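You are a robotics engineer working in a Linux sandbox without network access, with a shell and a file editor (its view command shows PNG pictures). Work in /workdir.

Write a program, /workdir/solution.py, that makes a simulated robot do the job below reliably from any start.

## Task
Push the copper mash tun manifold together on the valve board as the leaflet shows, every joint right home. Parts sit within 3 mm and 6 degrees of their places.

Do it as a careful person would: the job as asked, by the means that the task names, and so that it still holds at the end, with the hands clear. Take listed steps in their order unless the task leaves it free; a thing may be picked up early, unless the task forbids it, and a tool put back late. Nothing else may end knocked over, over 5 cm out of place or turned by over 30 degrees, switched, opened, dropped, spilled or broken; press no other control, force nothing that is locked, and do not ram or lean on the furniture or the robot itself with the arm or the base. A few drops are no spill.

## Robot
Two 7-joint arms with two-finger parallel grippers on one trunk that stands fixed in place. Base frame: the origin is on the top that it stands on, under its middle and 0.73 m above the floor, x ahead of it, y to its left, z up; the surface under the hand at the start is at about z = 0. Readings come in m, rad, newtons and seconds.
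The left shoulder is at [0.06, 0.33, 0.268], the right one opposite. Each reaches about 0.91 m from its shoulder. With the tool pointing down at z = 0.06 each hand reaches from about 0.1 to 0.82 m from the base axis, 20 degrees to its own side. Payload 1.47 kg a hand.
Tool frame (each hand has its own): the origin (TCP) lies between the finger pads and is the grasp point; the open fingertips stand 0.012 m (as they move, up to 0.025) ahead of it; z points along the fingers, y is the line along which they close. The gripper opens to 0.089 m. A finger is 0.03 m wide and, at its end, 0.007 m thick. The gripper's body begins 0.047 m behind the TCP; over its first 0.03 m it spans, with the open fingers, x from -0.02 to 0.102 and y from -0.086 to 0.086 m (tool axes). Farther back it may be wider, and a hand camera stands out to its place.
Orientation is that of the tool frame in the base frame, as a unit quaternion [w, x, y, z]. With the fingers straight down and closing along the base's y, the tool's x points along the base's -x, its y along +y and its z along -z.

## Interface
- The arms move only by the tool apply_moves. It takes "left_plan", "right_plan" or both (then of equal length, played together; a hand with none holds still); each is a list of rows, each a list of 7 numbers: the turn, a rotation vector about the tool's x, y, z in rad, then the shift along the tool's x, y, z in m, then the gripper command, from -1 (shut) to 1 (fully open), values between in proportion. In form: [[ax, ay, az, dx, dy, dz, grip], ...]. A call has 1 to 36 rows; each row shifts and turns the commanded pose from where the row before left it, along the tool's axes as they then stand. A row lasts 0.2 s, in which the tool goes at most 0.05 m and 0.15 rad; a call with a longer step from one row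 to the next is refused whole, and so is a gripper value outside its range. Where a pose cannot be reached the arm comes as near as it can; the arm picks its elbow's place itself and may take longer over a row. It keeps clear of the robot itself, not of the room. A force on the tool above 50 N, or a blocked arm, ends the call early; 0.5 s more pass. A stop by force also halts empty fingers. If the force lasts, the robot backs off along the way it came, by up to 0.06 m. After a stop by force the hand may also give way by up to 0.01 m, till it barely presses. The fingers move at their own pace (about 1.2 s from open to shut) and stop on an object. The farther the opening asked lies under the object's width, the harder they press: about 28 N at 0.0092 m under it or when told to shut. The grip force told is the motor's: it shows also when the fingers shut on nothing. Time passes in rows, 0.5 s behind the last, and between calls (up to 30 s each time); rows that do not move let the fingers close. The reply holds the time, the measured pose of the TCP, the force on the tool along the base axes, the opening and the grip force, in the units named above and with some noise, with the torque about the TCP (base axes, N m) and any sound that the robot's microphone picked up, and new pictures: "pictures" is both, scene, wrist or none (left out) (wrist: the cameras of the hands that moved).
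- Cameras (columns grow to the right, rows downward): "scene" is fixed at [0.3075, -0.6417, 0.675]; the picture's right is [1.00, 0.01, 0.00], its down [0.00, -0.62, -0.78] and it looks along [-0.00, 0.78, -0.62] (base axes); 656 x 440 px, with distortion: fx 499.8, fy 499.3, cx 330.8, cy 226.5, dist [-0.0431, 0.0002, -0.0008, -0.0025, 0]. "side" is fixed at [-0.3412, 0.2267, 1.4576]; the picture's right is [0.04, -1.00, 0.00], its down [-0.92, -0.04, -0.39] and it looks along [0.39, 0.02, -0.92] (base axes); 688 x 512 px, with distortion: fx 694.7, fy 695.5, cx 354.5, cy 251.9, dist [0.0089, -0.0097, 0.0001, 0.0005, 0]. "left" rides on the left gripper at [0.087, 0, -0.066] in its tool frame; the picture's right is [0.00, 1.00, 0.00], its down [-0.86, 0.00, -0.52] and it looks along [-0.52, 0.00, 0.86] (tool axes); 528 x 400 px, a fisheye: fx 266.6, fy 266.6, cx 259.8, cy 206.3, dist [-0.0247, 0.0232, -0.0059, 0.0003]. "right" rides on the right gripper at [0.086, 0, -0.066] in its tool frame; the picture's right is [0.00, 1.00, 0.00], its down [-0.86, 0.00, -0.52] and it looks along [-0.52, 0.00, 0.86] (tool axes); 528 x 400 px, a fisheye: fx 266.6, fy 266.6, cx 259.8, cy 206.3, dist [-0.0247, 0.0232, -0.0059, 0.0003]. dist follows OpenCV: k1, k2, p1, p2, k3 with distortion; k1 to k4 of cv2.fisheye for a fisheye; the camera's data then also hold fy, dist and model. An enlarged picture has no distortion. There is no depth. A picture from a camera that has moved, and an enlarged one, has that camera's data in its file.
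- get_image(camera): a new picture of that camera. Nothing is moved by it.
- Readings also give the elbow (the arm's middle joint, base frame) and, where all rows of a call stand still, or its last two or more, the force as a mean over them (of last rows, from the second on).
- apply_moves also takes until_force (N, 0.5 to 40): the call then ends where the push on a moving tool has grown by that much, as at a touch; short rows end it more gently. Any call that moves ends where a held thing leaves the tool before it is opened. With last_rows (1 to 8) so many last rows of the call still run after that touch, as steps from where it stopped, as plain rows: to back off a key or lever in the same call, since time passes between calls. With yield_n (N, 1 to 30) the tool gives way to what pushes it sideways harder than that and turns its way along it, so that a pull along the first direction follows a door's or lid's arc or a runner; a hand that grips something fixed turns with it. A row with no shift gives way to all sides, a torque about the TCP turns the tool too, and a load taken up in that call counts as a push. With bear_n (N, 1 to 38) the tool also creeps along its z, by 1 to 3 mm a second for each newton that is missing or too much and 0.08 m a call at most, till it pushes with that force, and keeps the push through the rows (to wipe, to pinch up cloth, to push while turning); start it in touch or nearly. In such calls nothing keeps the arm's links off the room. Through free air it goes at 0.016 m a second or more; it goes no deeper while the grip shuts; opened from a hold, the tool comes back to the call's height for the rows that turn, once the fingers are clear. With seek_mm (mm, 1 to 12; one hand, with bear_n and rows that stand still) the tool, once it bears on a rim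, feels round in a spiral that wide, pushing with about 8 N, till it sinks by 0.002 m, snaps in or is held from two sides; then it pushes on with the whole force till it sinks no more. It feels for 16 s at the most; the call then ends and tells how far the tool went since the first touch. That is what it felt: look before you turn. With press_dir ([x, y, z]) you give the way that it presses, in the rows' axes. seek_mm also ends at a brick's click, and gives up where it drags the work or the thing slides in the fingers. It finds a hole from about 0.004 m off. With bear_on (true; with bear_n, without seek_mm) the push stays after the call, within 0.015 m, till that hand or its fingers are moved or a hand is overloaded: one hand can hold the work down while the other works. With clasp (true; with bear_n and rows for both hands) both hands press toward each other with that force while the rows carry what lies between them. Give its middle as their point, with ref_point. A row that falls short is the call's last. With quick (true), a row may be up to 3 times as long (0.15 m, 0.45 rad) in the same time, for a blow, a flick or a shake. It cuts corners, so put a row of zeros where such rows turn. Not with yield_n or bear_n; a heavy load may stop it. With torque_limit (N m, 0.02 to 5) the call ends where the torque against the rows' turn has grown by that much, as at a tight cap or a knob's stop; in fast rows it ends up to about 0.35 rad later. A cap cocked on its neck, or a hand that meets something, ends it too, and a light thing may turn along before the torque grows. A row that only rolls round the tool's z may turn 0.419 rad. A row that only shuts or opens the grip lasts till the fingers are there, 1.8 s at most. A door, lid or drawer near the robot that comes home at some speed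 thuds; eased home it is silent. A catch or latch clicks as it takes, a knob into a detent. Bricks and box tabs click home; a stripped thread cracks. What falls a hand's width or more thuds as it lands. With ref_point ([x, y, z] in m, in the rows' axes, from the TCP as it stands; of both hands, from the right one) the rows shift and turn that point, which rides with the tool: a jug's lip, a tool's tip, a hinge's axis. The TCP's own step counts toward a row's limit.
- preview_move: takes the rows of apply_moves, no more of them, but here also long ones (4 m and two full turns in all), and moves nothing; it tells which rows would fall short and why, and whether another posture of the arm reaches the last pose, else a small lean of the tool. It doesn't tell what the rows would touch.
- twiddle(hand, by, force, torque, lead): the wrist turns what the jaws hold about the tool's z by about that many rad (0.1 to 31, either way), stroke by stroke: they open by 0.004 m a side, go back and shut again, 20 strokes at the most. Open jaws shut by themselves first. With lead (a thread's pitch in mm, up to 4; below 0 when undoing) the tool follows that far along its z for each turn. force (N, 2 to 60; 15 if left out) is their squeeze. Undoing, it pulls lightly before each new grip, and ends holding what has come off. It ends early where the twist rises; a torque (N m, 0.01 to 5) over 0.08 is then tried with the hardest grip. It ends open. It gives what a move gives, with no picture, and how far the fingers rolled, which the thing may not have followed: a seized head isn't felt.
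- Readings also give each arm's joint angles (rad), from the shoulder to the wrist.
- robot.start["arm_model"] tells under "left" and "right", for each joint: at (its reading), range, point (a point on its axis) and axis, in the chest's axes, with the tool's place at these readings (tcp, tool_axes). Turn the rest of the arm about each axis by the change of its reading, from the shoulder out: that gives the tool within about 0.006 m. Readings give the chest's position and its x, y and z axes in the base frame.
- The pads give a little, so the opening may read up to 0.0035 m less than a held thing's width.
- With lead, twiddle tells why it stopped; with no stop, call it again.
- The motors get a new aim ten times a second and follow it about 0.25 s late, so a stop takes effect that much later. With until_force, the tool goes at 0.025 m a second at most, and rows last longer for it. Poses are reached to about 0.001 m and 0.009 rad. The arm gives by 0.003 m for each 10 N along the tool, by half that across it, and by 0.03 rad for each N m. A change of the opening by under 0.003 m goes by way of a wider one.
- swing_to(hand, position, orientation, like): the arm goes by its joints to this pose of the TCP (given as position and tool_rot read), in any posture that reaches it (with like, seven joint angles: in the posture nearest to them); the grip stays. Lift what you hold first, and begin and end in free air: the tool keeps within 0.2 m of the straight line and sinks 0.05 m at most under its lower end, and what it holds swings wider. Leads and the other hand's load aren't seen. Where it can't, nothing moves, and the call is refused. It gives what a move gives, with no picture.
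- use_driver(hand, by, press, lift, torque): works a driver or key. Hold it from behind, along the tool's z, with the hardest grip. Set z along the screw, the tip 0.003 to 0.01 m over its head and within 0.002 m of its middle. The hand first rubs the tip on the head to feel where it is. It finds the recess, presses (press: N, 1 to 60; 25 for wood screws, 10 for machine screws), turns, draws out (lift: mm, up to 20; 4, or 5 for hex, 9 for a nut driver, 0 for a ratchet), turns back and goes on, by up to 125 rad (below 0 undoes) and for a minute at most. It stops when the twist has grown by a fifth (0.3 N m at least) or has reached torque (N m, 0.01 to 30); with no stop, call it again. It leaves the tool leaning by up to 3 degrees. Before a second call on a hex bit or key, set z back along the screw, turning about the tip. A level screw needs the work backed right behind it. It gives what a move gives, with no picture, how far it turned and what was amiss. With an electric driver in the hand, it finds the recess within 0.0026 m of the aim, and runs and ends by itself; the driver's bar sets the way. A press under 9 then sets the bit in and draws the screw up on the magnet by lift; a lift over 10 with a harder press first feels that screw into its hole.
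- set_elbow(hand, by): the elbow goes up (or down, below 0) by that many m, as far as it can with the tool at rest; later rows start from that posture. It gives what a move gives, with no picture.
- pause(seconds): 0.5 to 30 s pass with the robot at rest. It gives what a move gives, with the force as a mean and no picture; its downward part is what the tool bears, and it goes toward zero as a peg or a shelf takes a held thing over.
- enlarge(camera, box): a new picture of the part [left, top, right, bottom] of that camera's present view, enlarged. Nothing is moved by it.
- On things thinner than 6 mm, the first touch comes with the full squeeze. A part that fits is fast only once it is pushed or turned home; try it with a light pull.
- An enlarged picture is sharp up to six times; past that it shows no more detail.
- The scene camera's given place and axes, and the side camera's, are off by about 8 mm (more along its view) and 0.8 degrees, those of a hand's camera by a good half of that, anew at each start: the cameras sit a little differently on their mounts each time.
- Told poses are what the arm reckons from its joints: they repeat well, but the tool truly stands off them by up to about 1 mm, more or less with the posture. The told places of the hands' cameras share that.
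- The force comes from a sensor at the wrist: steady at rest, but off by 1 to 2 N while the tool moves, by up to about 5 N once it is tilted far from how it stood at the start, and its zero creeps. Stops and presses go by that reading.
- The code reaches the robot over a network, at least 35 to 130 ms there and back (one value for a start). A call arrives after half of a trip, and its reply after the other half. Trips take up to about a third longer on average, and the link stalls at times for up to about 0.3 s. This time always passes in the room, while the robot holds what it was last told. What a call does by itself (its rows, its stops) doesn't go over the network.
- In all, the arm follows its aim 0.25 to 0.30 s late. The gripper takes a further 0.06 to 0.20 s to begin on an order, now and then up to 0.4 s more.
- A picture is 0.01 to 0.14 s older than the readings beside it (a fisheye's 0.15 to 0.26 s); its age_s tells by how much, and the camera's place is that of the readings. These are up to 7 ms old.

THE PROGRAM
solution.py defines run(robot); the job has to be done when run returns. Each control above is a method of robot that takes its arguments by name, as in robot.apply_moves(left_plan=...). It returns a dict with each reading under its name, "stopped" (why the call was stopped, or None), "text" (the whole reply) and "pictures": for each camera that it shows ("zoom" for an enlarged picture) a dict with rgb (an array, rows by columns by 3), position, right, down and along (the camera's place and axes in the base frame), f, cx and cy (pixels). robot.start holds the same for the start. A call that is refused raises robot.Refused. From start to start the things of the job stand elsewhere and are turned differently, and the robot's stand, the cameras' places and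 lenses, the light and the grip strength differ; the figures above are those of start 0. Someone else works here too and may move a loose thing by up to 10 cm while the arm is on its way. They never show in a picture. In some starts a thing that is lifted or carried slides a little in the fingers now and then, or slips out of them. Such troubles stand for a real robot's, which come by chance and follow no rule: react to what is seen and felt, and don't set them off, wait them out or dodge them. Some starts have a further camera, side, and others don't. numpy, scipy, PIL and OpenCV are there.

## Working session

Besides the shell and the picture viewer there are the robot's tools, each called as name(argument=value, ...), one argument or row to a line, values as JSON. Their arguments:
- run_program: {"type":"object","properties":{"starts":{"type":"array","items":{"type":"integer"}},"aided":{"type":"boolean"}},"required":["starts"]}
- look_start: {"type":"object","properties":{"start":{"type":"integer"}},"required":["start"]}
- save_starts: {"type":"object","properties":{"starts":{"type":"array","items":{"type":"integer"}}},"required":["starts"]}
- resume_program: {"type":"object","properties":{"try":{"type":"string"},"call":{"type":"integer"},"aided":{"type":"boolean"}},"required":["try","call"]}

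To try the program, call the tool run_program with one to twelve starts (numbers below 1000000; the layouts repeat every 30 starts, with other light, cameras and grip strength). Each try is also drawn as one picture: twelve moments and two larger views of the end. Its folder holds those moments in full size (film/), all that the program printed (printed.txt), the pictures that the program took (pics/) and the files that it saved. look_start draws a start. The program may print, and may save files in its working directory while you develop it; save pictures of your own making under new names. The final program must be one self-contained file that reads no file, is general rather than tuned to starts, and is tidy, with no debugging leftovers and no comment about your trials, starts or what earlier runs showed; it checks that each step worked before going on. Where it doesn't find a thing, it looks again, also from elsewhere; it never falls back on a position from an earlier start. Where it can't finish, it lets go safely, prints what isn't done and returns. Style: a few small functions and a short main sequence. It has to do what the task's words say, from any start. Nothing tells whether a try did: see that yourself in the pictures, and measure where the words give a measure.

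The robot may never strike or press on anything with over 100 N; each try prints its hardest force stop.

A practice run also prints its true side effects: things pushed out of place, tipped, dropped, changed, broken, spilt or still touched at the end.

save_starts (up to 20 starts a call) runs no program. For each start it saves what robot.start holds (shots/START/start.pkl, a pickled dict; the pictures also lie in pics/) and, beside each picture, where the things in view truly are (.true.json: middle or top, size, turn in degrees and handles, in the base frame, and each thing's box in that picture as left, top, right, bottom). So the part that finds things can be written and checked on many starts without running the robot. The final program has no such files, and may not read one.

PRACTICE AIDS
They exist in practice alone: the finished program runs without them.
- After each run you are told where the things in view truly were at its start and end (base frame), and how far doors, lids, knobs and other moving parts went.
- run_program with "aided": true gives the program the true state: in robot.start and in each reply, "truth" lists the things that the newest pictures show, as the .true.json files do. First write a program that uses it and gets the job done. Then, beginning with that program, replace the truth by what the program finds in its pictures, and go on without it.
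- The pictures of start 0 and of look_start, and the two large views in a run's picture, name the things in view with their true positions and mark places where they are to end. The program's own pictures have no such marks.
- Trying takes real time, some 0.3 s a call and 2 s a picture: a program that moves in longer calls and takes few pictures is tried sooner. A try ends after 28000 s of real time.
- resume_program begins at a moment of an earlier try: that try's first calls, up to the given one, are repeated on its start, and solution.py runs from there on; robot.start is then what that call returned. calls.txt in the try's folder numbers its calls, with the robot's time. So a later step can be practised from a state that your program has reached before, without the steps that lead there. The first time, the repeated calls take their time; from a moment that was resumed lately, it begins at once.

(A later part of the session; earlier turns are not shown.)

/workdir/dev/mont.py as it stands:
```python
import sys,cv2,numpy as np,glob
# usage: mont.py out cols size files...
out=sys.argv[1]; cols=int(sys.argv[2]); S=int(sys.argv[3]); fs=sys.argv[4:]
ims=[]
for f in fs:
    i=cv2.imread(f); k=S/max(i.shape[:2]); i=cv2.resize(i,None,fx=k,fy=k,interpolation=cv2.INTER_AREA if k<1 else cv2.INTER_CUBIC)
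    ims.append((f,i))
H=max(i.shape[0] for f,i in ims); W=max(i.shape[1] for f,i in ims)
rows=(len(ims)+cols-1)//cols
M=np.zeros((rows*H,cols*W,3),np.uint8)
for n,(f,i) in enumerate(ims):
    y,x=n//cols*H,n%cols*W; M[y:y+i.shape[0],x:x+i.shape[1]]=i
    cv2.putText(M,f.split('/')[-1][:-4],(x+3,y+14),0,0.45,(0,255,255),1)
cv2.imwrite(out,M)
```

View /workdir/runs/035_start12/film.png

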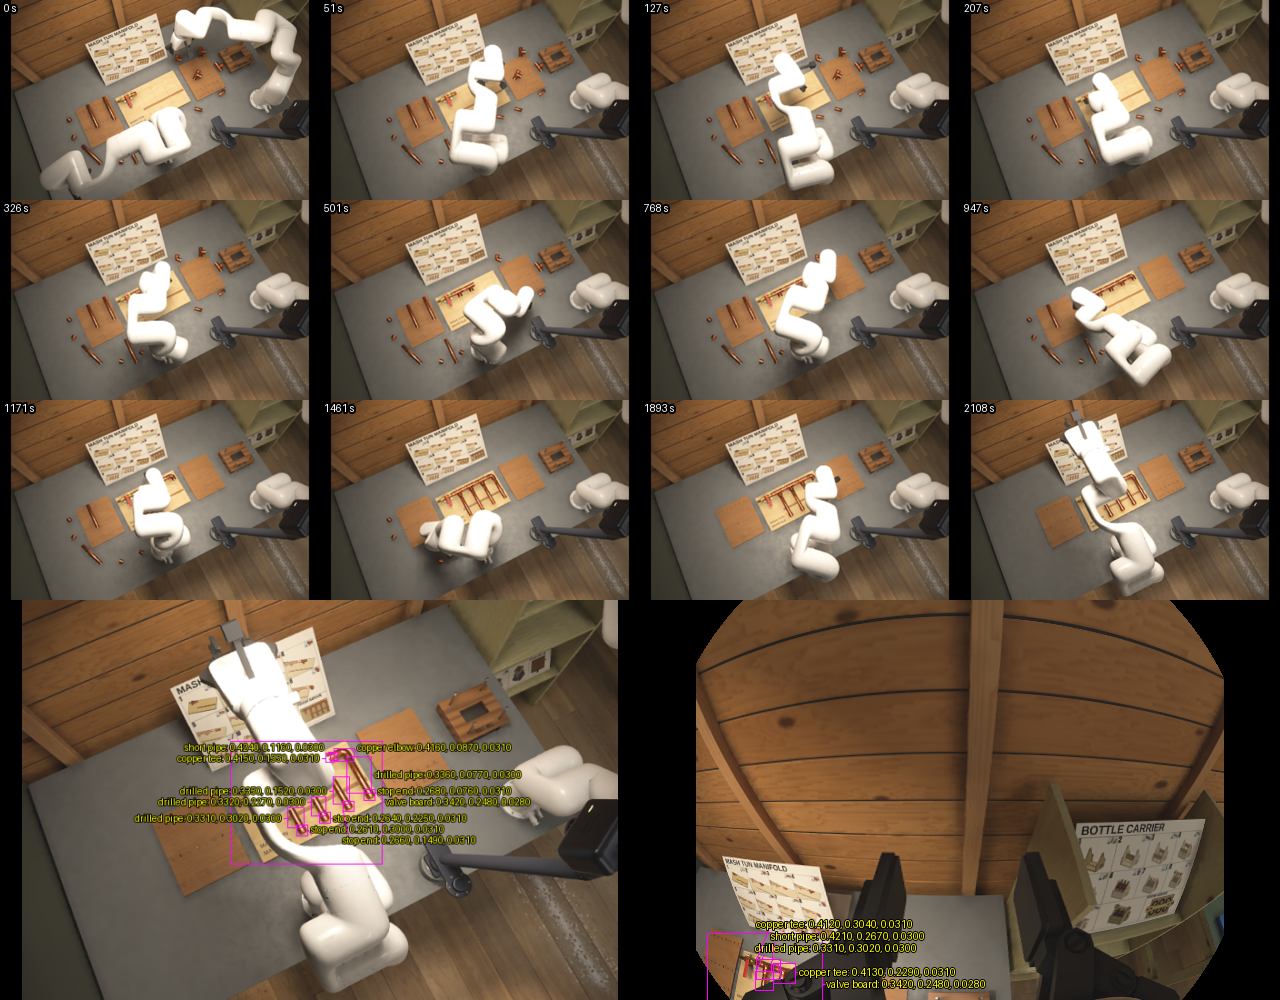

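```bash
cd /workdir && awk -F'[][ ]' '$2>=1120 && $2<=1270' runs/035_start12/log.txt | cut -c1-220; grep -n "confirmed.*stop end" runs/035_start12/log.txt | tail -12; ls runs/035_start12/pics | tail -30
```

```text
[1121 1621s]   confirmed True stop end 90/98 0.3s | stop end err [-0.1  0.5  0. ] dyaw -1.0 ttilt 0
[1121 1621s]   measured 12 [ 0.7 -1.1] fault 1.3 left
[1121 1621s] JOINED 12 left 1 1.22 0:[0.6 -1.4]T[0.8 -1.6] 2:[0.4 -2.1]T[0.4 -1.7] 4:[-0.3 -0.9]T[-0.6 -0.7] 6:[-0.5 -0.9]T[-0.2 -1.1] 9:[0.1 -0.2]T[-0.4 -0.4] 10:[-0.5 -0.5]T[-0.4 -1.5] 11:[-0.6 -1.4]T[-0.6 -1.8] 12:[0.
[1127 1629s]   recognise2 1.2s stop end [0.3424 0.7464 0.0131] yaw -51 tilt 2.2 q 0.90 | stop end err [-0.6 -1.6 -0.9] dyaw -1.0 ttilt 0
[1127 1629s]   plan 1.5s left cost 0.23 w 0.027 z [-0. -0. -1.] lay z [ 0.   -0.04 -1.  ]
[1132 1639s]   confirmed True stop end 120/126 0.0s | stop end err [-0.4 -1.6 -0.9] dyaw 0.2 ttilt 0
[1142 1657s]   carried 0.1s posture differs [ 0.58 -0.47  0.    3.03  0.06  0.55  2.13] [ 0.09 -0.53  0.63  3.    0.58  0.64  1.78]
[1143 1659s]   stop: stopped in row 11 (left hand): FORCE
[1145 1662s] FETCHED stop end [-0.1132  0.1538  0.0132]
[1151 1668s]   recognise2 1.7s stop end [0.2684 0.1857 0.0308] yaw -90 tilt 1.5 q 0.95 | stop end err [-0.6 -0.3 -0.2] dyaw -0.6 ttilt 0
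[1158 1678s]   confirmed True stop end 115/126 0.0s | stop end err [-0.5 -0.5 -0.3] dyaw 0.5 ttilt 0
[1167 1691s]   stop: stopped in row 12 (left hand): the held thing left the tool
[1167 1691s] With 13 parts fitted: the stop end has slipped.
[1182 1713s]   recognise1 0.8s stop end [0.2017 0.1459 0.0132] yaw -158 tilt 2.0 q 0.92 | stop end err [-1.3 -2.1 -0.8] dyaw 179.2 ttilt 135
[1186 1717s]   confirmed True tee 140/182 0.5s | copper tee err [-1.3 -1.2 -0.4] dyaw -0.4 ttilt 0
[1186 1717s]   measured 0 [-0.3 -1.4] fault 1.4 left
[1190 1720s]   confirmed True tee 119/158 0.6s | copper tee err [-0.6 -1.1 -0.4] dyaw -0.2 ttilt 0
[1190 1720s]   measured 2 [-0.9 -1.8] fault 2.0 left
[1194 1723s]   confirmed True tee 154/180 0.6s | copper tee err [-0.8 -0.5 -0.4] dyaw 0.0 ttilt 0
[1194 1723s]   measured 4 [-1.3 -0.8] fault 1.5 left
[1198 1727s]   confirmed True elbow 133/152 0.4s | copper elbow err [-0.6 -0.1 -0.4] dyaw -0.7 ttilt 0
[1198 1727s]   measured 6 [-0.1 -1. ] fault 1.0 left
[1202 1731s]   confirmed True drilled pipe 244/294 0.5s | drilled pipe err [-0.8 -1.   1. ] dyaw 179.5 ttilt 11
[1202 1731s]   measured 9 [-1.5 -0.4] fault 1.6 left
[1206 1737s]   confirmed True drilled pipe 272/318 0.5s | drilled pipe err [ 0.4 -0.6  1. ] dyaw 179.1 ttilt 34
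[1206 1737s]   measured 10 [-1.4 -1.6] fault 2.1 left
[1210 1740s]   confirmed True stop end 90/103 0.3s | stop end err [-0.5 -0.9  0. ] dyaw -0.5 ttilt 0
[1210 1740s]   measured 11 [-0.6 -1.6] fault 1.7 left
[1214 1743s]   confirmed True stop end 93/102 0.3s | stop end err [ 0.2 -0.3  0. ] dyaw -0.4 ttilt 0
[1214 1743s]   measured 12 [ 0.  -1.1] fault 1.1 left
[1220 1749s]   recognise2 1.4s stop end [0.2021 0.1471 0.0132] yaw -157 tilt 1.2 q 0.91 | stop end err [-0.9 -0.9 -0.8] dyaw 179.7 ttilt 135
[1220 1749s]   plan 2.8s left cost 0.91 w 0.027 z [-0.48 -0.2  -0.85] lay z [-0.01  0.51 -0.86]
[1226 1764s]   confirmed True stop end 111/132 0.0s | stop end err [-1.3 -1.3 -0.8] dyaw 179.7 ttilt 135
[1237 1786s]   carried 0.4s posture differs [ 0.88 -0.05  0.    2.63 -0.36  1.02  2.74] [ 0.01 -0.08  0.88  2.64 -0.3   1.    2.69]
[1238 1789s]   stop: stopped in row 10 (left hand): FORCE
[1240 1792s] FETCHED stop end [-0.1153  0.155   0.0129]
[1246 1798s]   recognise2 1.4s stop end [0.2673 0.1816 0.0305] yaw 91 tilt 1.4 q 0.91 | stop end err [-0.7 -0.4 -0.5] dyaw 179.0 ttilt 135
[1253 1805s]   confirmed True stop end 108/114 0.0s | stop end err [-0.6 -0.1 -0.3] dyaw -179.7 ttilt 135
[1263 1820s]   carried 0.1s 
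[1266 1822s]   confirmed True stop end 49/61 0.0s | stop end err [ 0.2 -0.2  0.4] dyaw 179.9 ttilt 135
[1266 1822s]   confirmed True drilled pipe 130/164 0.3s | drilled pipe err [ 0.1 -0.7  1. ] dyaw 179.8 ttilt 11
[1269 1830s]     creep miss [0.2 0.2 0.4] F [ 0.2 -0.1  0.1]
[1270 1832s]     creep miss [ 0.3 -0.6 -0.4] F [ 0.4 -0.2  0.9]
382:[1333 1924s]   confirmed True stop end 55/64 0.0s | stop end err [-0.6 -1.   0.4] dyaw 0.4 ttilt 1
390:[1349 1947s]   confirmed True stop end 86/95 0.3s | stop end err [-0.4  0.2  0. ] dyaw 0.3 ttilt 0
426:[1437 2040s]   confirmed True stop end 92/96 0.3s | stop end err [-0.4 -0.4  0. ] dyaw -0.7 ttilt 0
428:[1444 2048s]   confirmed True stop end 83/96 0.0s | stop end err [-0.1 -0.3  0. ] dyaw -0.5 ttilt 0
433:[1460 2066s]   confirmed True stop end 91/98 0.3s | stop end err [-0.5  0.2  0. ] dyaw -0.1 ttilt 0
436:[1464 2069s]   confirmed True stop end 91/97 0.3s | stop end err [-0.1  0.4  0. ] dyaw -0.4 ttilt 0
438:[1468 2072s]   confirmed True stop end 92/97 0.3s | stop end err [-0.8  0.3  0. ] dyaw 179.1 ttilt 135
440:[1472 2075s]   confirmed True stop end 82/96 0.3s | stop end err [-0.4 -0.2  0. ] dyaw 0.8 ttilt 0
450:[1492 2094s]   confirmed True stop end 92/98 0.4s | stop end err [-0.4  0.1  0. ] dyaw -0.1 ttilt 0
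452:[1496 2098s]   confirmed True stop end 89/97 0.4s | stop end err [0.2 0.2 0. ] dyaw -0.6 ttilt 0
454:[1500 2101s]   confirmed True stop end 89/97 0.3s | stop end err [-0.5  0.4  0. ] dyaw 179.5 ttilt 135
456:[1504 2104s]   confirmed True stop end 80/97 0.3s | stop end err [-0.8 -0.1  0. ] dyaw 0.9 ttilt 0
916_zoom.json
916_zoom.png
919_zoom.json
919_zoom.png
925_zoom.json
925_zoom.png
941_zoom.json
941_zoom.png
944_zoom.json
944_zoom.png
947_left.json
947_left.png
951_zoom.json
951_zoom.png
964_zoom.json
964_zoom.png
975_left.json
975_left.png
976_zoom.json
976_zoom.png
979_left.json
979_left.png
980_zoom.json
980_zoom.png
983_zoom.json
983_zoom.png
986_zoom.json
986_zoom.png
991_zoom.json
991_zoom.png
```

```bash
cd /workdir && ls; ls dev; ls dev/*.png dev/*.jpg 2>/dev/null | head -50; find . -iname '*leaf*' | head
```

```text
__pycache__
dev
pics
runs
shots
solution.py
src
src_bak1
src_bak2
src_bak3
src_bak4
src_bak5
start0
ba.py
c1.py
ckb.py
corr0L.npy
dbg.py
e1.py
e10.py
e11.py
e12.py
e13.py
e14.py
e15.py
e16.py
e17.py
e18.py
e19.py
e2.py
e3.py
e4.py
e5.py
e6.py
e7.py
e8.py
e9.py
ed.py
geo.py
kin.py
lib0.py
lib1.py
m1.py
m2.py
mk.sh
mont.py
off.py
p1.py
pic.py
sh.sh
sum.sh
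t1.py
t10.py
t11.py
t12.py
t13.py
t14.py
t15.py
t16.py
t17.py
t18.py
t19.py
t2.py
t20.py
t21.py
t22.py
t23.py
t24.py
t25.py
t26.py
t27.py
t28.py
t29.py
t3.py
t30.py
t31.py
t32.py
t33.py
t34.py
t35.py
t36.py
t37.py
t38.py
t39.py
t4.py
t40.py
t5.py
t6.py
t7.py
t8.py
t9.py
truth.py
```

```bash
cd /workdir; ls runs | head -12; ls runs/001*/pics | head -30
```

```text
002_start0
003_start0
004_start0
005_start0
006_start0
007_start0
008_start4
009_start4
010_start4
011_start0
012_start5
013_start5ls: cannot access 'runs/001*/pics': No such file or directory
```

```bash
cd /workdir && ls runs/002_start0/pics | head -30; ls runs/003_start0/pics | head -30
```

```text
000_left.json
000_left.png
000_right.json
000_right.png
000_scene.json
000_scene.png
000_side.json
000_side.png
001_zoom.json
001_zoom.png
002_zoom.json
002_zoom.png
003_zoom.json
003_zoom.png
004_zoom.json
004_zoom.png
005_zoom.json
005_zoom.png
006_zoom.json
006_zoom.png
007_zoom.json
007_zoom.png
008_zoom.json
008_zoom.png
000_left.json
000_left.png
000_right.json
000_right.png
000_scene.json
000_scene.png
000_side.json
000_side.png
003_left.json
003_left.png
004_zoom.json
004_zoom.png
005_zoom.json
005_zoom.png
010_left.json
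010_left.png
011_zoom.json
011_zoom.png
015_left.json
015_left.png
018_zoom.json
018_zoom.png
019_zoom.json
019_zoom.png
023_zoom.json
023_zoom.png
026_zoom.json
026_zoom.png
027_zoom.json
027_zoom.png
```

```bash
cd /workdir && python3 dev/mont.py /tmp/m.jpg 4 400 runs/002_start0/pics/00[1-8]_zoom.png && python3 dev/mont.py /tmp/m2.jpg 4 400 runs/003_start0/pics/0[0-2]*_zoom.png
```

```text
(no output)
```

View /tmp/m.jpg

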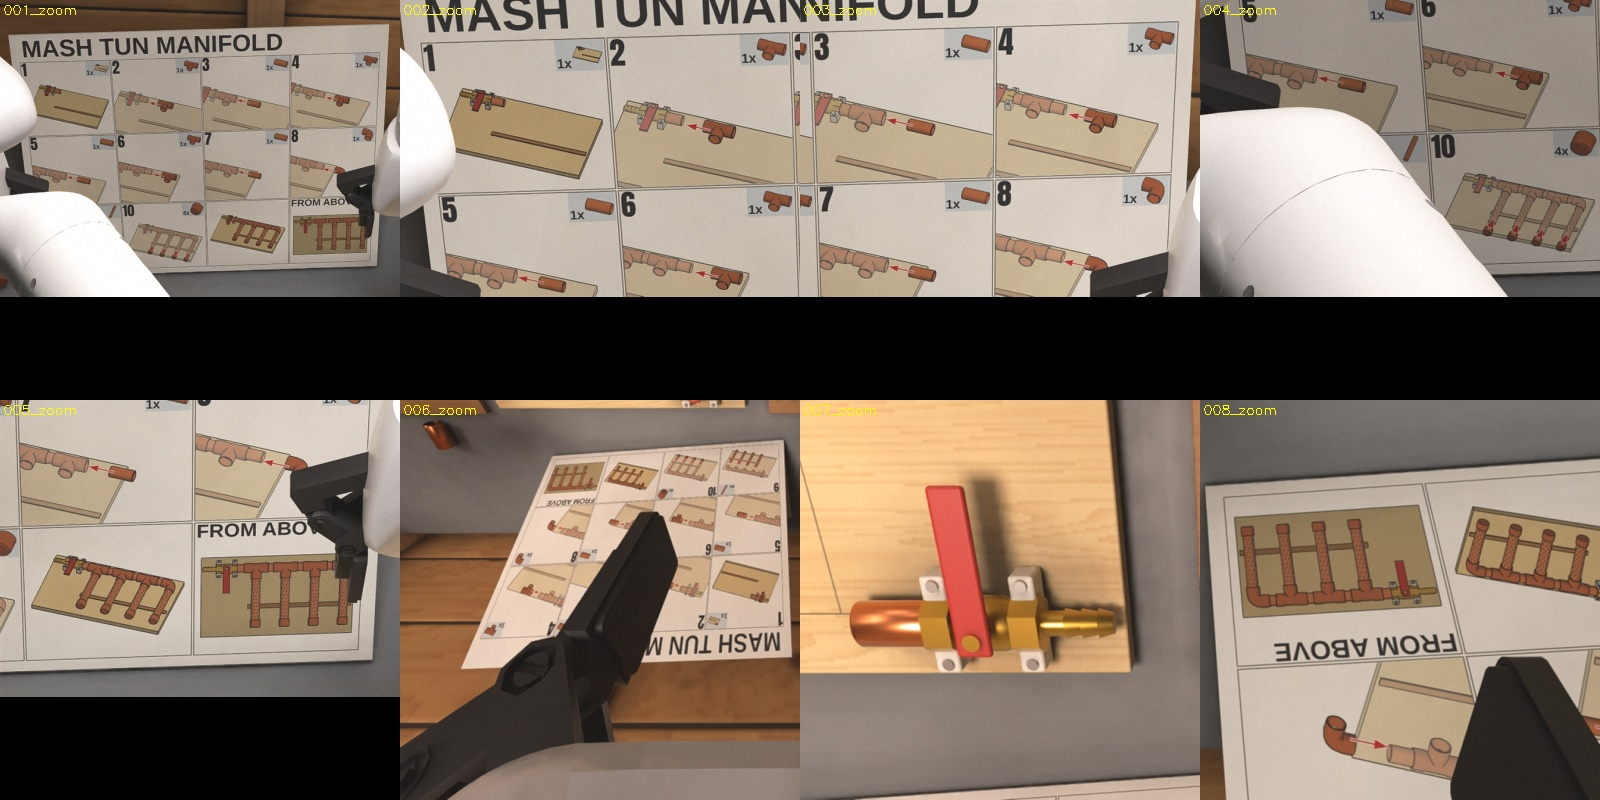

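```bash
cd /workdir && awk -F'[][ ]' '$2>=570 && $2<=960' runs/035_start36/log.txt | cut -c1-200 | grep -v -E "measured|confirmed True (tee|elbow)" | head -120
```

```text
[570 761s] JOINED 6 right 1 0.96 0:[1.3 -0.2]T[0.1 -0.5] 2:[0.6 -0. ]T[0.9 0.8] 4:[0.9 0.2]T[1.8 1. ] 6:[-0.3 0.4]T[-0.2 0.7]
[576 769s]   recognise2 1.5s drilled pipe [ 0.4449 -0.0103  0.0192] yaw 2 tilt 1.1 q 0.93 | drilled pipe err [ 0.9 -0.3 -0.8] dyaw 179.5 ttilt 7
[576 769s]   recognise2 6.7s [ 0.443 -0.009  0.024]
[576 769s]   plan 1.3s right cost 0.34 w 0.022 z [ 0. -0. -1.] lay z [ 0.02 -0.   -1.  ]
[581 785s]   confirmed True drilled pipe 314/350 0.0s | drilled pipe err [-0.  -0.  -0.8] dyaw 179.9 ttilt 7
[587 794s] With 7 parts fitted: the fingers missed the drilled pipe.
[591 797s]   recognise1 1.0s drilled pipe [ 0.4438 -0.0094  0.0198] yaw 3 tilt 0.8 q 0.95 | drilled pipe err [-0.2  0.6 -0.2] dyaw -179.9 ttilt 7
[591 797s]   recognise1 1.0s drilled pipe [0.4064 0.0416 0.0062] yaw -177 tilt 2.9 q 0.93 | drilled pipe err [  7.4   2.6 -13.8] dyaw -179.4 ttilt 4
[591 797s]   recognise1 4.9s [ 0.448 -0.009  0.017]
[592 797s]   recognise1 1.0s drilled pipe [0.3972 0.0929 0.0146] yaw 0 tilt 6.0 q 0.84 | drilled pipe err [ 0.2  1.9 -5.4] dyaw -1.7 ttilt 4
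[593 797s]   recognise1 5.0s [0.401 0.04  0.017]
[594 797s]   recognise1 0.7s stop end [ 0.1187 -0.0296  0.0139] yaw -172 tilt 1.2 q 0.97 | stop end err [ 0.7  0.4 -0.1] dyaw 0.2 ttilt 0
[595 797s]   recognise1 0.6s stop end [0.1862 0.0137 0.0147] yaw -29 tilt 1.1 q 0.95 | stop end err [1.2 0.7 0.7] dyaw -0.6 ttilt 0
[601 817s]   recognise2 1.5s drilled pipe [0.3977 0.039  0.0189] yaw -177 tilt 1.7 q 0.91 | drilled pipe err [-1.3 -0.  -1.1] dyaw -179.2 ttilt 4
[601 817s]   plan 1.1s right cost 0.38 w 0.022 z [ 0. -0. -1.] lay z [ 0.03 -0.   -1.  ]
[606 827s]   confirmed True drilled pipe 316/366 0.0s | drilled pipe err [ 0.4  0.5 -1.1] dyaw -179.8 ttilt 4
[616 845s]   carried 0.1s 
[617 848s]   stop: stopped in row 10 (right hand): FORCE
[619 850s] FETCHED drilled pipe [0.0808 0.1539 0.0099]
[625 859s]   recognise2 1.7s drilled pipe [ 0.2609 -0.1231  0.0271] yaw -3 tilt 0.5 q 0.92 | drilled pipe err [-0.1  0.9 -0.9] dyaw 179.6 ttilt 11
[632 867s]   confirmed True drilled pipe 312/366 0.0s | drilled pipe err [0.4 0.1 0.5] dyaw 179.9 ttilt 11
[642 879s]   carried 0.0s 
[645 881s]   confirmed True drilled pipe 83/103 0.0s | drilled pipe err [0.3 0.5 0.3] dyaw 179.8 ttilt 12
[648 890s]     creep miss [-0.2 -0.2  0.2] F [-0.   1.2  0.4]
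[649 892s]     creep miss [0.4 1.1 0.1] F [-0.3  0.1  0.6]
[650 894s]     creep miss [ 0.2 -0.1  0.1] F [0.1 0.4 0.4]
[660 902s]   confirmed True drilled pipe 269/293 0.4s | drilled pipe err [0.8 0.3 1. ] dyaw -179.9 ttilt 11
[660 902s] JOINED 7 right 1 1.17 0:[-0.7 -0.8]T[0.1 -0.5] 2:[0.6 -0. ]T[0.8 -0.2] 4:[0.9 0.2]T[0.7 -0. ] 6:[-0.3 0.4]T[-0.2 0.8] 7:[-0.4 -0.3]T[-0. -0.1]
[666 909s]   recognise2 1.3s drilled pipe [ 0.4434 -0.0091  0.0191] yaw -178 tilt 1.3 q 0.92 | drilled pipe err [-0.6  0.9 -0.9] dyaw -0.6 ttilt 7
[666 909s]   recognise2 6.5s [ 0.444 -0.009  0.021]
[666 909s]   plan 1.2s right cost 0.24 w 0.022 z [ 0. -0. -1.] lay z [ 0.02 -0.   -1.  ]
[671 925s]   confirmed True drilled pipe 317/366 0.0s | drilled pipe err [ 0.4 -0.  -0.9] dyaw 0.0 ttilt 7
[677 933s] With 8 parts fitted: the fingers missed the drilled pipe.
[681 937s]   recognise1 1.1s drilled pipe [ 0.4441 -0.0093  0.0197] yaw 3 tilt 0.9 q 0.96 | drilled pipe err [ 0.1  0.7 -0.3] dyaw -179.9 ttilt 8
[681 937s]   recognise1 5.2s [ 0.448 -0.01   0.017]
[682 937s]   recognise1 1.0s drilled pipe [0.3973 0.0927 0.0161] yaw 1 tilt 5.0 q 0.88 | drilled pipe err [ 0.3  1.7 -3.9] dyaw -1.2 ttilt 4
[683 937s]   recognise1 0.7s stop end [ 0.1191 -0.0296  0.0145] yaw -172 tilt 1.1 q 0.98 | stop end err [1.1 0.4 0.5] dyaw -0.0 ttilt 0
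[684 937s]   recognise1 0.8s stop end [0.1864 0.0137 0.0147] yaw -28 tilt 1.0 q 0.95 | stop end err [1.4 0.7 0.7] dyaw -0.4 ttilt 0
[690 951s]   recognise2 1.3s drilled pipe [0.3969 0.0913 0.0197] yaw 2 tilt 0.7 q 0.96 | drilled pipe err [-0.1  0.3 -0.3] dyaw 0.4 ttilt 4
[690 951s]   plan 1.1s right cost 0.23 w 0.022 z [ 0. -0. -1.] lay z [-0.01  0.   -1.  ]
[695 961s]   confirmed True drilled pipe 290/366 0.0s | drilled pipe err [-0.3  0.9 -0.3] dyaw 0.2 ttilt 4
[705 974s]   carried 0.1s 
[706 977s]   stop: stopped in row 11 (right hand): FORCE
[708 979s] FETCHED drilled pipe [0.081  0.155  0.0102]
[714 988s]   recognise2 1.6s drilled pipe [ 0.2595 -0.1238  0.0274] yaw 177 tilt 0.5 q 0.92 | drilled pipe err [ 0.5  1.2 -0.6] dyaw 179.8 ttilt 11
[721 996s]   confirmed True drilled pipe 318/366 0.0s | drilled pipe err [1.  0.7 0.5] dyaw 0.1 ttilt 11
[731 1008s]   carried 0.0s posture differs [ 0.19 -0.42  0.    2.97  0.01  0.59  0.23] [ 0.44 -0.43 -0.31  2.97 -0.22  0.6   0.39]
[734 1010s]   confirmed True drilled pipe 82/104 0.0s | drilled pipe err [ 0.8 -0.2  0.3] dyaw -0.3 ttilt 11
[737 1019s]     creep miss [ 0.2 -0.5 -0.7] F [0.2 0.4 1.5]
[738 1023s]     creep miss [-0.5  0.6  0.1] F [ 1.4 -0.6 -1. ]
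[739 1023s]     creep miss [-0.7  0.6  0.2] F [ 0.1  0.2 -2.2]
[740 1024s]     creep miss [-0.4 -0.3  0.1] F [ 0.1  1.2 -0.1]
[750 1034s]   confirmed True drilled pipe 261/294 0.4s | drilled pipe err [ 0.5 -0.1  1. ] dyaw 0.4 ttilt 11
[750 1034s] JOINED 8 right 1 1.17 0:[-0.7 -0.8]T[-0.1 -0.6] 2:[-0.1 -1.8]T[0.9 -1.2] 4:[0.9 0.2]T[0.6 0.1] 6:[-0.3 0.4]T[-0.3 1. ] 7:[-0.4 -0.3]T[-0. -0.2] 8:[-0.7 0.3]T[0.9 0.2]
[756 1041s]   recognise2 1.6s drilled pipe [ 0.4433 -0.0088  0.0192] yaw -178 tilt 1.2 q 0.91 | drilled pipe err [-0.7  1.2 -0.8] dyaw -0.5 ttilt 8
[756 1041s]   recognise2 6.5s [ 0.444 -0.009  0.021]
[756 1041s]   plan 1.2s right cost 0.24 w 0.022 z [ 0. -0. -1.] lay z [ 0.02 -0.   -1.  ]
[761 1058s]   confirmed True drilled pipe 311/366 0.0s | drilled pipe err [ 0.4  0.3 -0.8] dyaw 0.0 ttilt 8
[767 1066s] With 9 parts fitted: the fingers missed the drilled pipe.
[771 1069s]   recognise1 1.0s drilled pipe [ 0.4439 -0.0087  0.0196] yaw 3 tilt 1.1 q 0.96 | drilled pipe err [-0.1  0.3 -0.4] dyaw -179.8 ttilt 8
[771 1069s]   recognise1 5.0s [ 0.447 -0.009  0.017]
[772 1069s]   recognise1 0.6s stop end [ 0.1189 -0.0297  0.0143] yaw -172 tilt 0.9 q 0.97 | stop end err [0.9 0.3 0.3] dyaw 0.2 ttilt 0
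[773 1069s]   recognise1 0.7s stop end [0.1862 0.0136 0.0145] yaw -28 tilt 0.8 q 0.96 | stop end err [1.2 0.6 0.5] dyaw -0.4 ttilt 0
[779 1082s]   recognise2 1.6s drilled pipe [ 0.4448 -0.0092  0.0189] yaw 3 tilt 0.9 q 0.93 | drilled pipe err [ 0.8 -0.2 -1.1] dyaw 179.8 ttilt 8
[779 1082s]   recognise2 6.5s [ 0.444 -0.009  0.02 ]
[779 1082s]   plan 1.2s right cost 0.24 w 0.022 z [ 0. -0. -1.] lay z [ 0.01 -0.   -1.  ]
[784 1098s]   confirmed True drilled pipe 318/353 0.0s | drilled pipe err [ 0.6  0.2 -1.1] dyaw -179.8 ttilt 8
[790 1106s] With 9 parts fitted: the fingers missed the drilled pipe.
[794 1110s]   recognise1 0.9s drilled pipe [ 0.444  -0.0077  0.0197] yaw 3 tilt 1.1 q 0.96 | drilled pipe err [-0.   0.3 -0.3] dyaw -179.6 ttilt 8
[794 1110s]   recognise1 4.8s [ 0.448 -0.008  0.017]
[795 1110s]   recognise1 0.7s stop end [ 0.1187 -0.0296  0.0139] yaw -172 tilt 0.9 q 0.97 | stop end err [ 0.7  0.4 -0.1] dyaw 0.2 ttilt 0
[796 1110s]   recognise1 0.6s stop end [0.1865 0.0136 0.015 ] yaw -28 tilt 0.9 q 0.94 | stop end err [1.5 0.6 1. ] dyaw -0.5 ttilt 0
[802 1123s]   recognise2 1.5s drilled pipe [0.3202 0.2597 0.0109] yaw 147 tilt 0.7 q 0.90 | drilled pipe err [ 1.2  0.7 -0.1] dyaw -179.7 ttilt 0
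[802 1123s]   plan 1.3s right cost 0.74 w 0.022 z [-0. -0. -1.] lay z [-0.01  0.   -1.  ]
[807 1135s]   confirmed True drilled pipe 331/366 0.0s | drilled pipe err [ 0.8  0.5 -0.1] dyaw -179.7 ttilt 0
[817 1154s]   carried 0.2s 
[818 1157s]   stop: stopped in row 11 (right hand): FORCE
[820 1159s] FETCHED drilled pipe [0.0809 0.1536 0.0102]
[826 1169s]   recognise2 1.5s drilled pipe [ 0.2612 -0.1205  0.0275] yaw 177 tilt 0.4 q 0.91 | drilled pipe err [ 0.2  0.5 -0.5] dyaw 0.2 ttilt 11
[833 1176s]   confirmed True drilled pipe 309/366 0.0s | drilled pipe err [ 0.9 -0.   0.5] dyaw -179.5 ttilt 11
[843 1190s]   carried 0.1s posture differs [-0.1  -0.45  0.    3.    0.    0.59 -0.05] [ 0.25 -0.48 -0.45  2.98 -0.35  0.62  0.19]
[846 1192s]   confirmed True drilled pipe 79/103 0.0s | drilled pipe err [ 0.9 -0.7  0.8] dyaw -179.9 ttilt 11
[849 1201s]     creep miss [-0.8 -0.5  0. ] F [0.5 0.8 0.9]
[850 1203s]     creep miss [ 0.3 -0.   0.2] F [ 0.7 -0.1  0.9]
[860 1213s]   confirmed True drilled pipe 266/292 0.3s | drilled pipe err [0.7 0.2 1. ] dyaw -180.0 ttilt 11
[860 1213s] JOINED 9 right 1 1.17 0:[-0.7 -0.8]T[-0. -0.5] 2:[-0.1 -1.8]T[0.9 -1.2] 4:[-0.2 -1.1]T[0.8 -0.9] 6:[-0.3 0.4]T[-0.2 0.9] 7:[-0.4 -0.3]T[-0. -0.2] 8:[-0.7 0.3]T[0.9 0.1] 9:[0.6 -0.6]T[0.8 -
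[866 1220s]   recognise2 1.3s drilled pipe [ 0.4448 -0.0083  0.019 ] yaw 3 tilt 0.8 q 0.92 | drilled pipe err [ 0.8 -0.3 -1. ] dyaw -180.0 ttilt 8
[866 1220s]   recognise2 6.4s [ 0.444 -0.008  0.021]
[866 1220s]   plan 1.2s right cost 0.23 w 0.022 z [ 0. -0. -1.] lay z [ 0.01 -0.   -1.  ]
[871 1236s]   confirmed True drilled pipe 315/353 0.0s | drilled pipe err [ 0.7  0.2 -1. ] dyaw -179.6 ttilt 8
[877 1245s] With 10 parts fitted: the fingers missed the drilled pipe.
[881 1248s]   recognise1 1.1s drilled pipe [ 0.444  -0.007   0.0193] yaw 4 tilt 1.3 q 0.97 | drilled pipe err [-0.   1.  -0.7] dyaw 179.6 ttilt 8
[881 1248s]   recognise1 5.2s [ 0.448 -0.007  0.017]
[882 1248s]   recognise1 0.6s stop end [ 0.1191 -0.0297  0.0143] yaw -172 tilt 1.1 q 0.97 | stop end err [1.1 0.3 0.3] dyaw 0.1 ttilt 0
[883 1248s]   recognise1 0.5s stop end [0.1864 0.0136 0.0147] yaw -29 tilt 0.9 q 0.95 | stop end err [1.4 0.6 0.7] dyaw -0.5 ttilt 0
[889 1261s]   recognise2 1.3s drilled pipe [ 0.445  -0.0077  0.019 ] yaw 3 tilt 1.1 q 0.93 | drilled pipe err [ 1.   0.3 -1. ] dyaw 179.1 ttilt 8
[889 1261s]   recognise2 5.6s [ 0.444 -0.007  0.02 ]
[889 1261s]   plan 1.0s right cost 0.23 w 0.022 z [ 0. -0. -1.] lay z [ 0.02 -0.   -1.  ]
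[894 1276s]   confirmed True drilled pipe 311/366 0.0s | drilled pipe err [ 0.5  0.9 -1. ] dyaw 179.5 ttilt 8
[900 1284s] With 10 parts fitted: the fingers missed the drilled pipe.
[904 1288s]   recognise1 1.1s drilled pipe [ 0.4452 -0.0061  0.0196] yaw 4 tilt 1.3 q 0.96 | drilled pipe err [ 1.2  0.9 -0.4] dyaw 179.7 ttilt 8
[904 1288s]   recognise1 5.0s [ 0.448 -0.006  0.017]
[905 1288s]   recognise1 0.7s stop end [ 0.1184 -0.0295  0.0138] yaw -172 tilt 1.2 q 0.97 | stop end err [ 0.4  0.5 -0.2] dyaw 0.2 ttilt 0
[906 1288s]   recognise1 0.7s stop end [0.1861 0.0137 0.0146] yaw -28 tilt 1.1 q 0.95 | stop end err [1.1 0.7 0.6] dyaw -0.4 ttilt 0
[912 1300s]   recognise2 1.6s drilled pipe [ 0.4451 -0.007   0.0191] yaw 3 tilt 1.0 q 0.91 | drilled pipe err [ 1.1  0.  -0.9] dyaw 179.2 ttilt 8
[912 1300s]   recognise2 6.3s [ 0.445 -0.006  0.02 ]
[912 1300s]   plan 1.3s right cost 0.47 w 0.022 z [-0.3  -0.02 -0.96] lay z [-0.28  0.01 -0.96]
[917 1317s]   confirmed True drilled pipe 323/366 0.0s | drilled pipe err [ 0.5  0.5 -0.9] dyaw 179.6 ttilt 8
[923 1325s] With 10 parts fitted: the fingers missed the drilled pipe.
[927 1329s]   recognise1 0.9s drilled pipe [ 0.4453 -0.005   0.0196] yaw 4 tilt 1.4 q 0.96 | drilled pipe err [ 1.3  1.  -0.4] dyaw 179.8 ttilt 9
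[927 1329s]   recognise1 4.7s [ 0.448 -0.005  0.017]
[928 1329s]   recognise1 0.6s stop end [ 0.1189 -0.0293  0.0143] yaw -172 tilt 0.9 q 0.98 | stop end err [0.9 0.7 0.3] dyaw 0.2 ttilt 0
[929 1329s]   recognise1 0.5s stop end [0.1862 0.0139 0.0147] yaw -28 tilt 1.2 q 0.96 | stop end err [1.2 0.9 0.7] dyaw -0.4 ttilt 0
[935 1341s]   recognise2 1.4s drilled pipe [ 0.4452 -0.0061  0.019 ] yaw 3 tilt 1.1 q 0.93 | drilled pipe err [ 1.2 -0.1 -1. ] dyaw 179.3 ttilt 9
[935 1341s]   recognise2 6.4s [ 0.445 -0.005  0.02 ]
[935 1341s]   plan 1.2s right cost 0.48 w 0.022 z [ 0.3   0.02 -0.96] lay z [ 0.31 -0.02 -0.95]
[940 1356s]   confirmed True drilled pipe 292/349 0.0s | drilled pipe err [ 0.7  0.3 -1. ] dyaw 179.8 ttilt 9
[950 1372s]   carried 0.1s 
[951 1374s]   stop: stopped in row 11 (right hand): FORCE
[953 1376s] FETCHED drilled pipe [0.0473 0.1155 0.0089]
```

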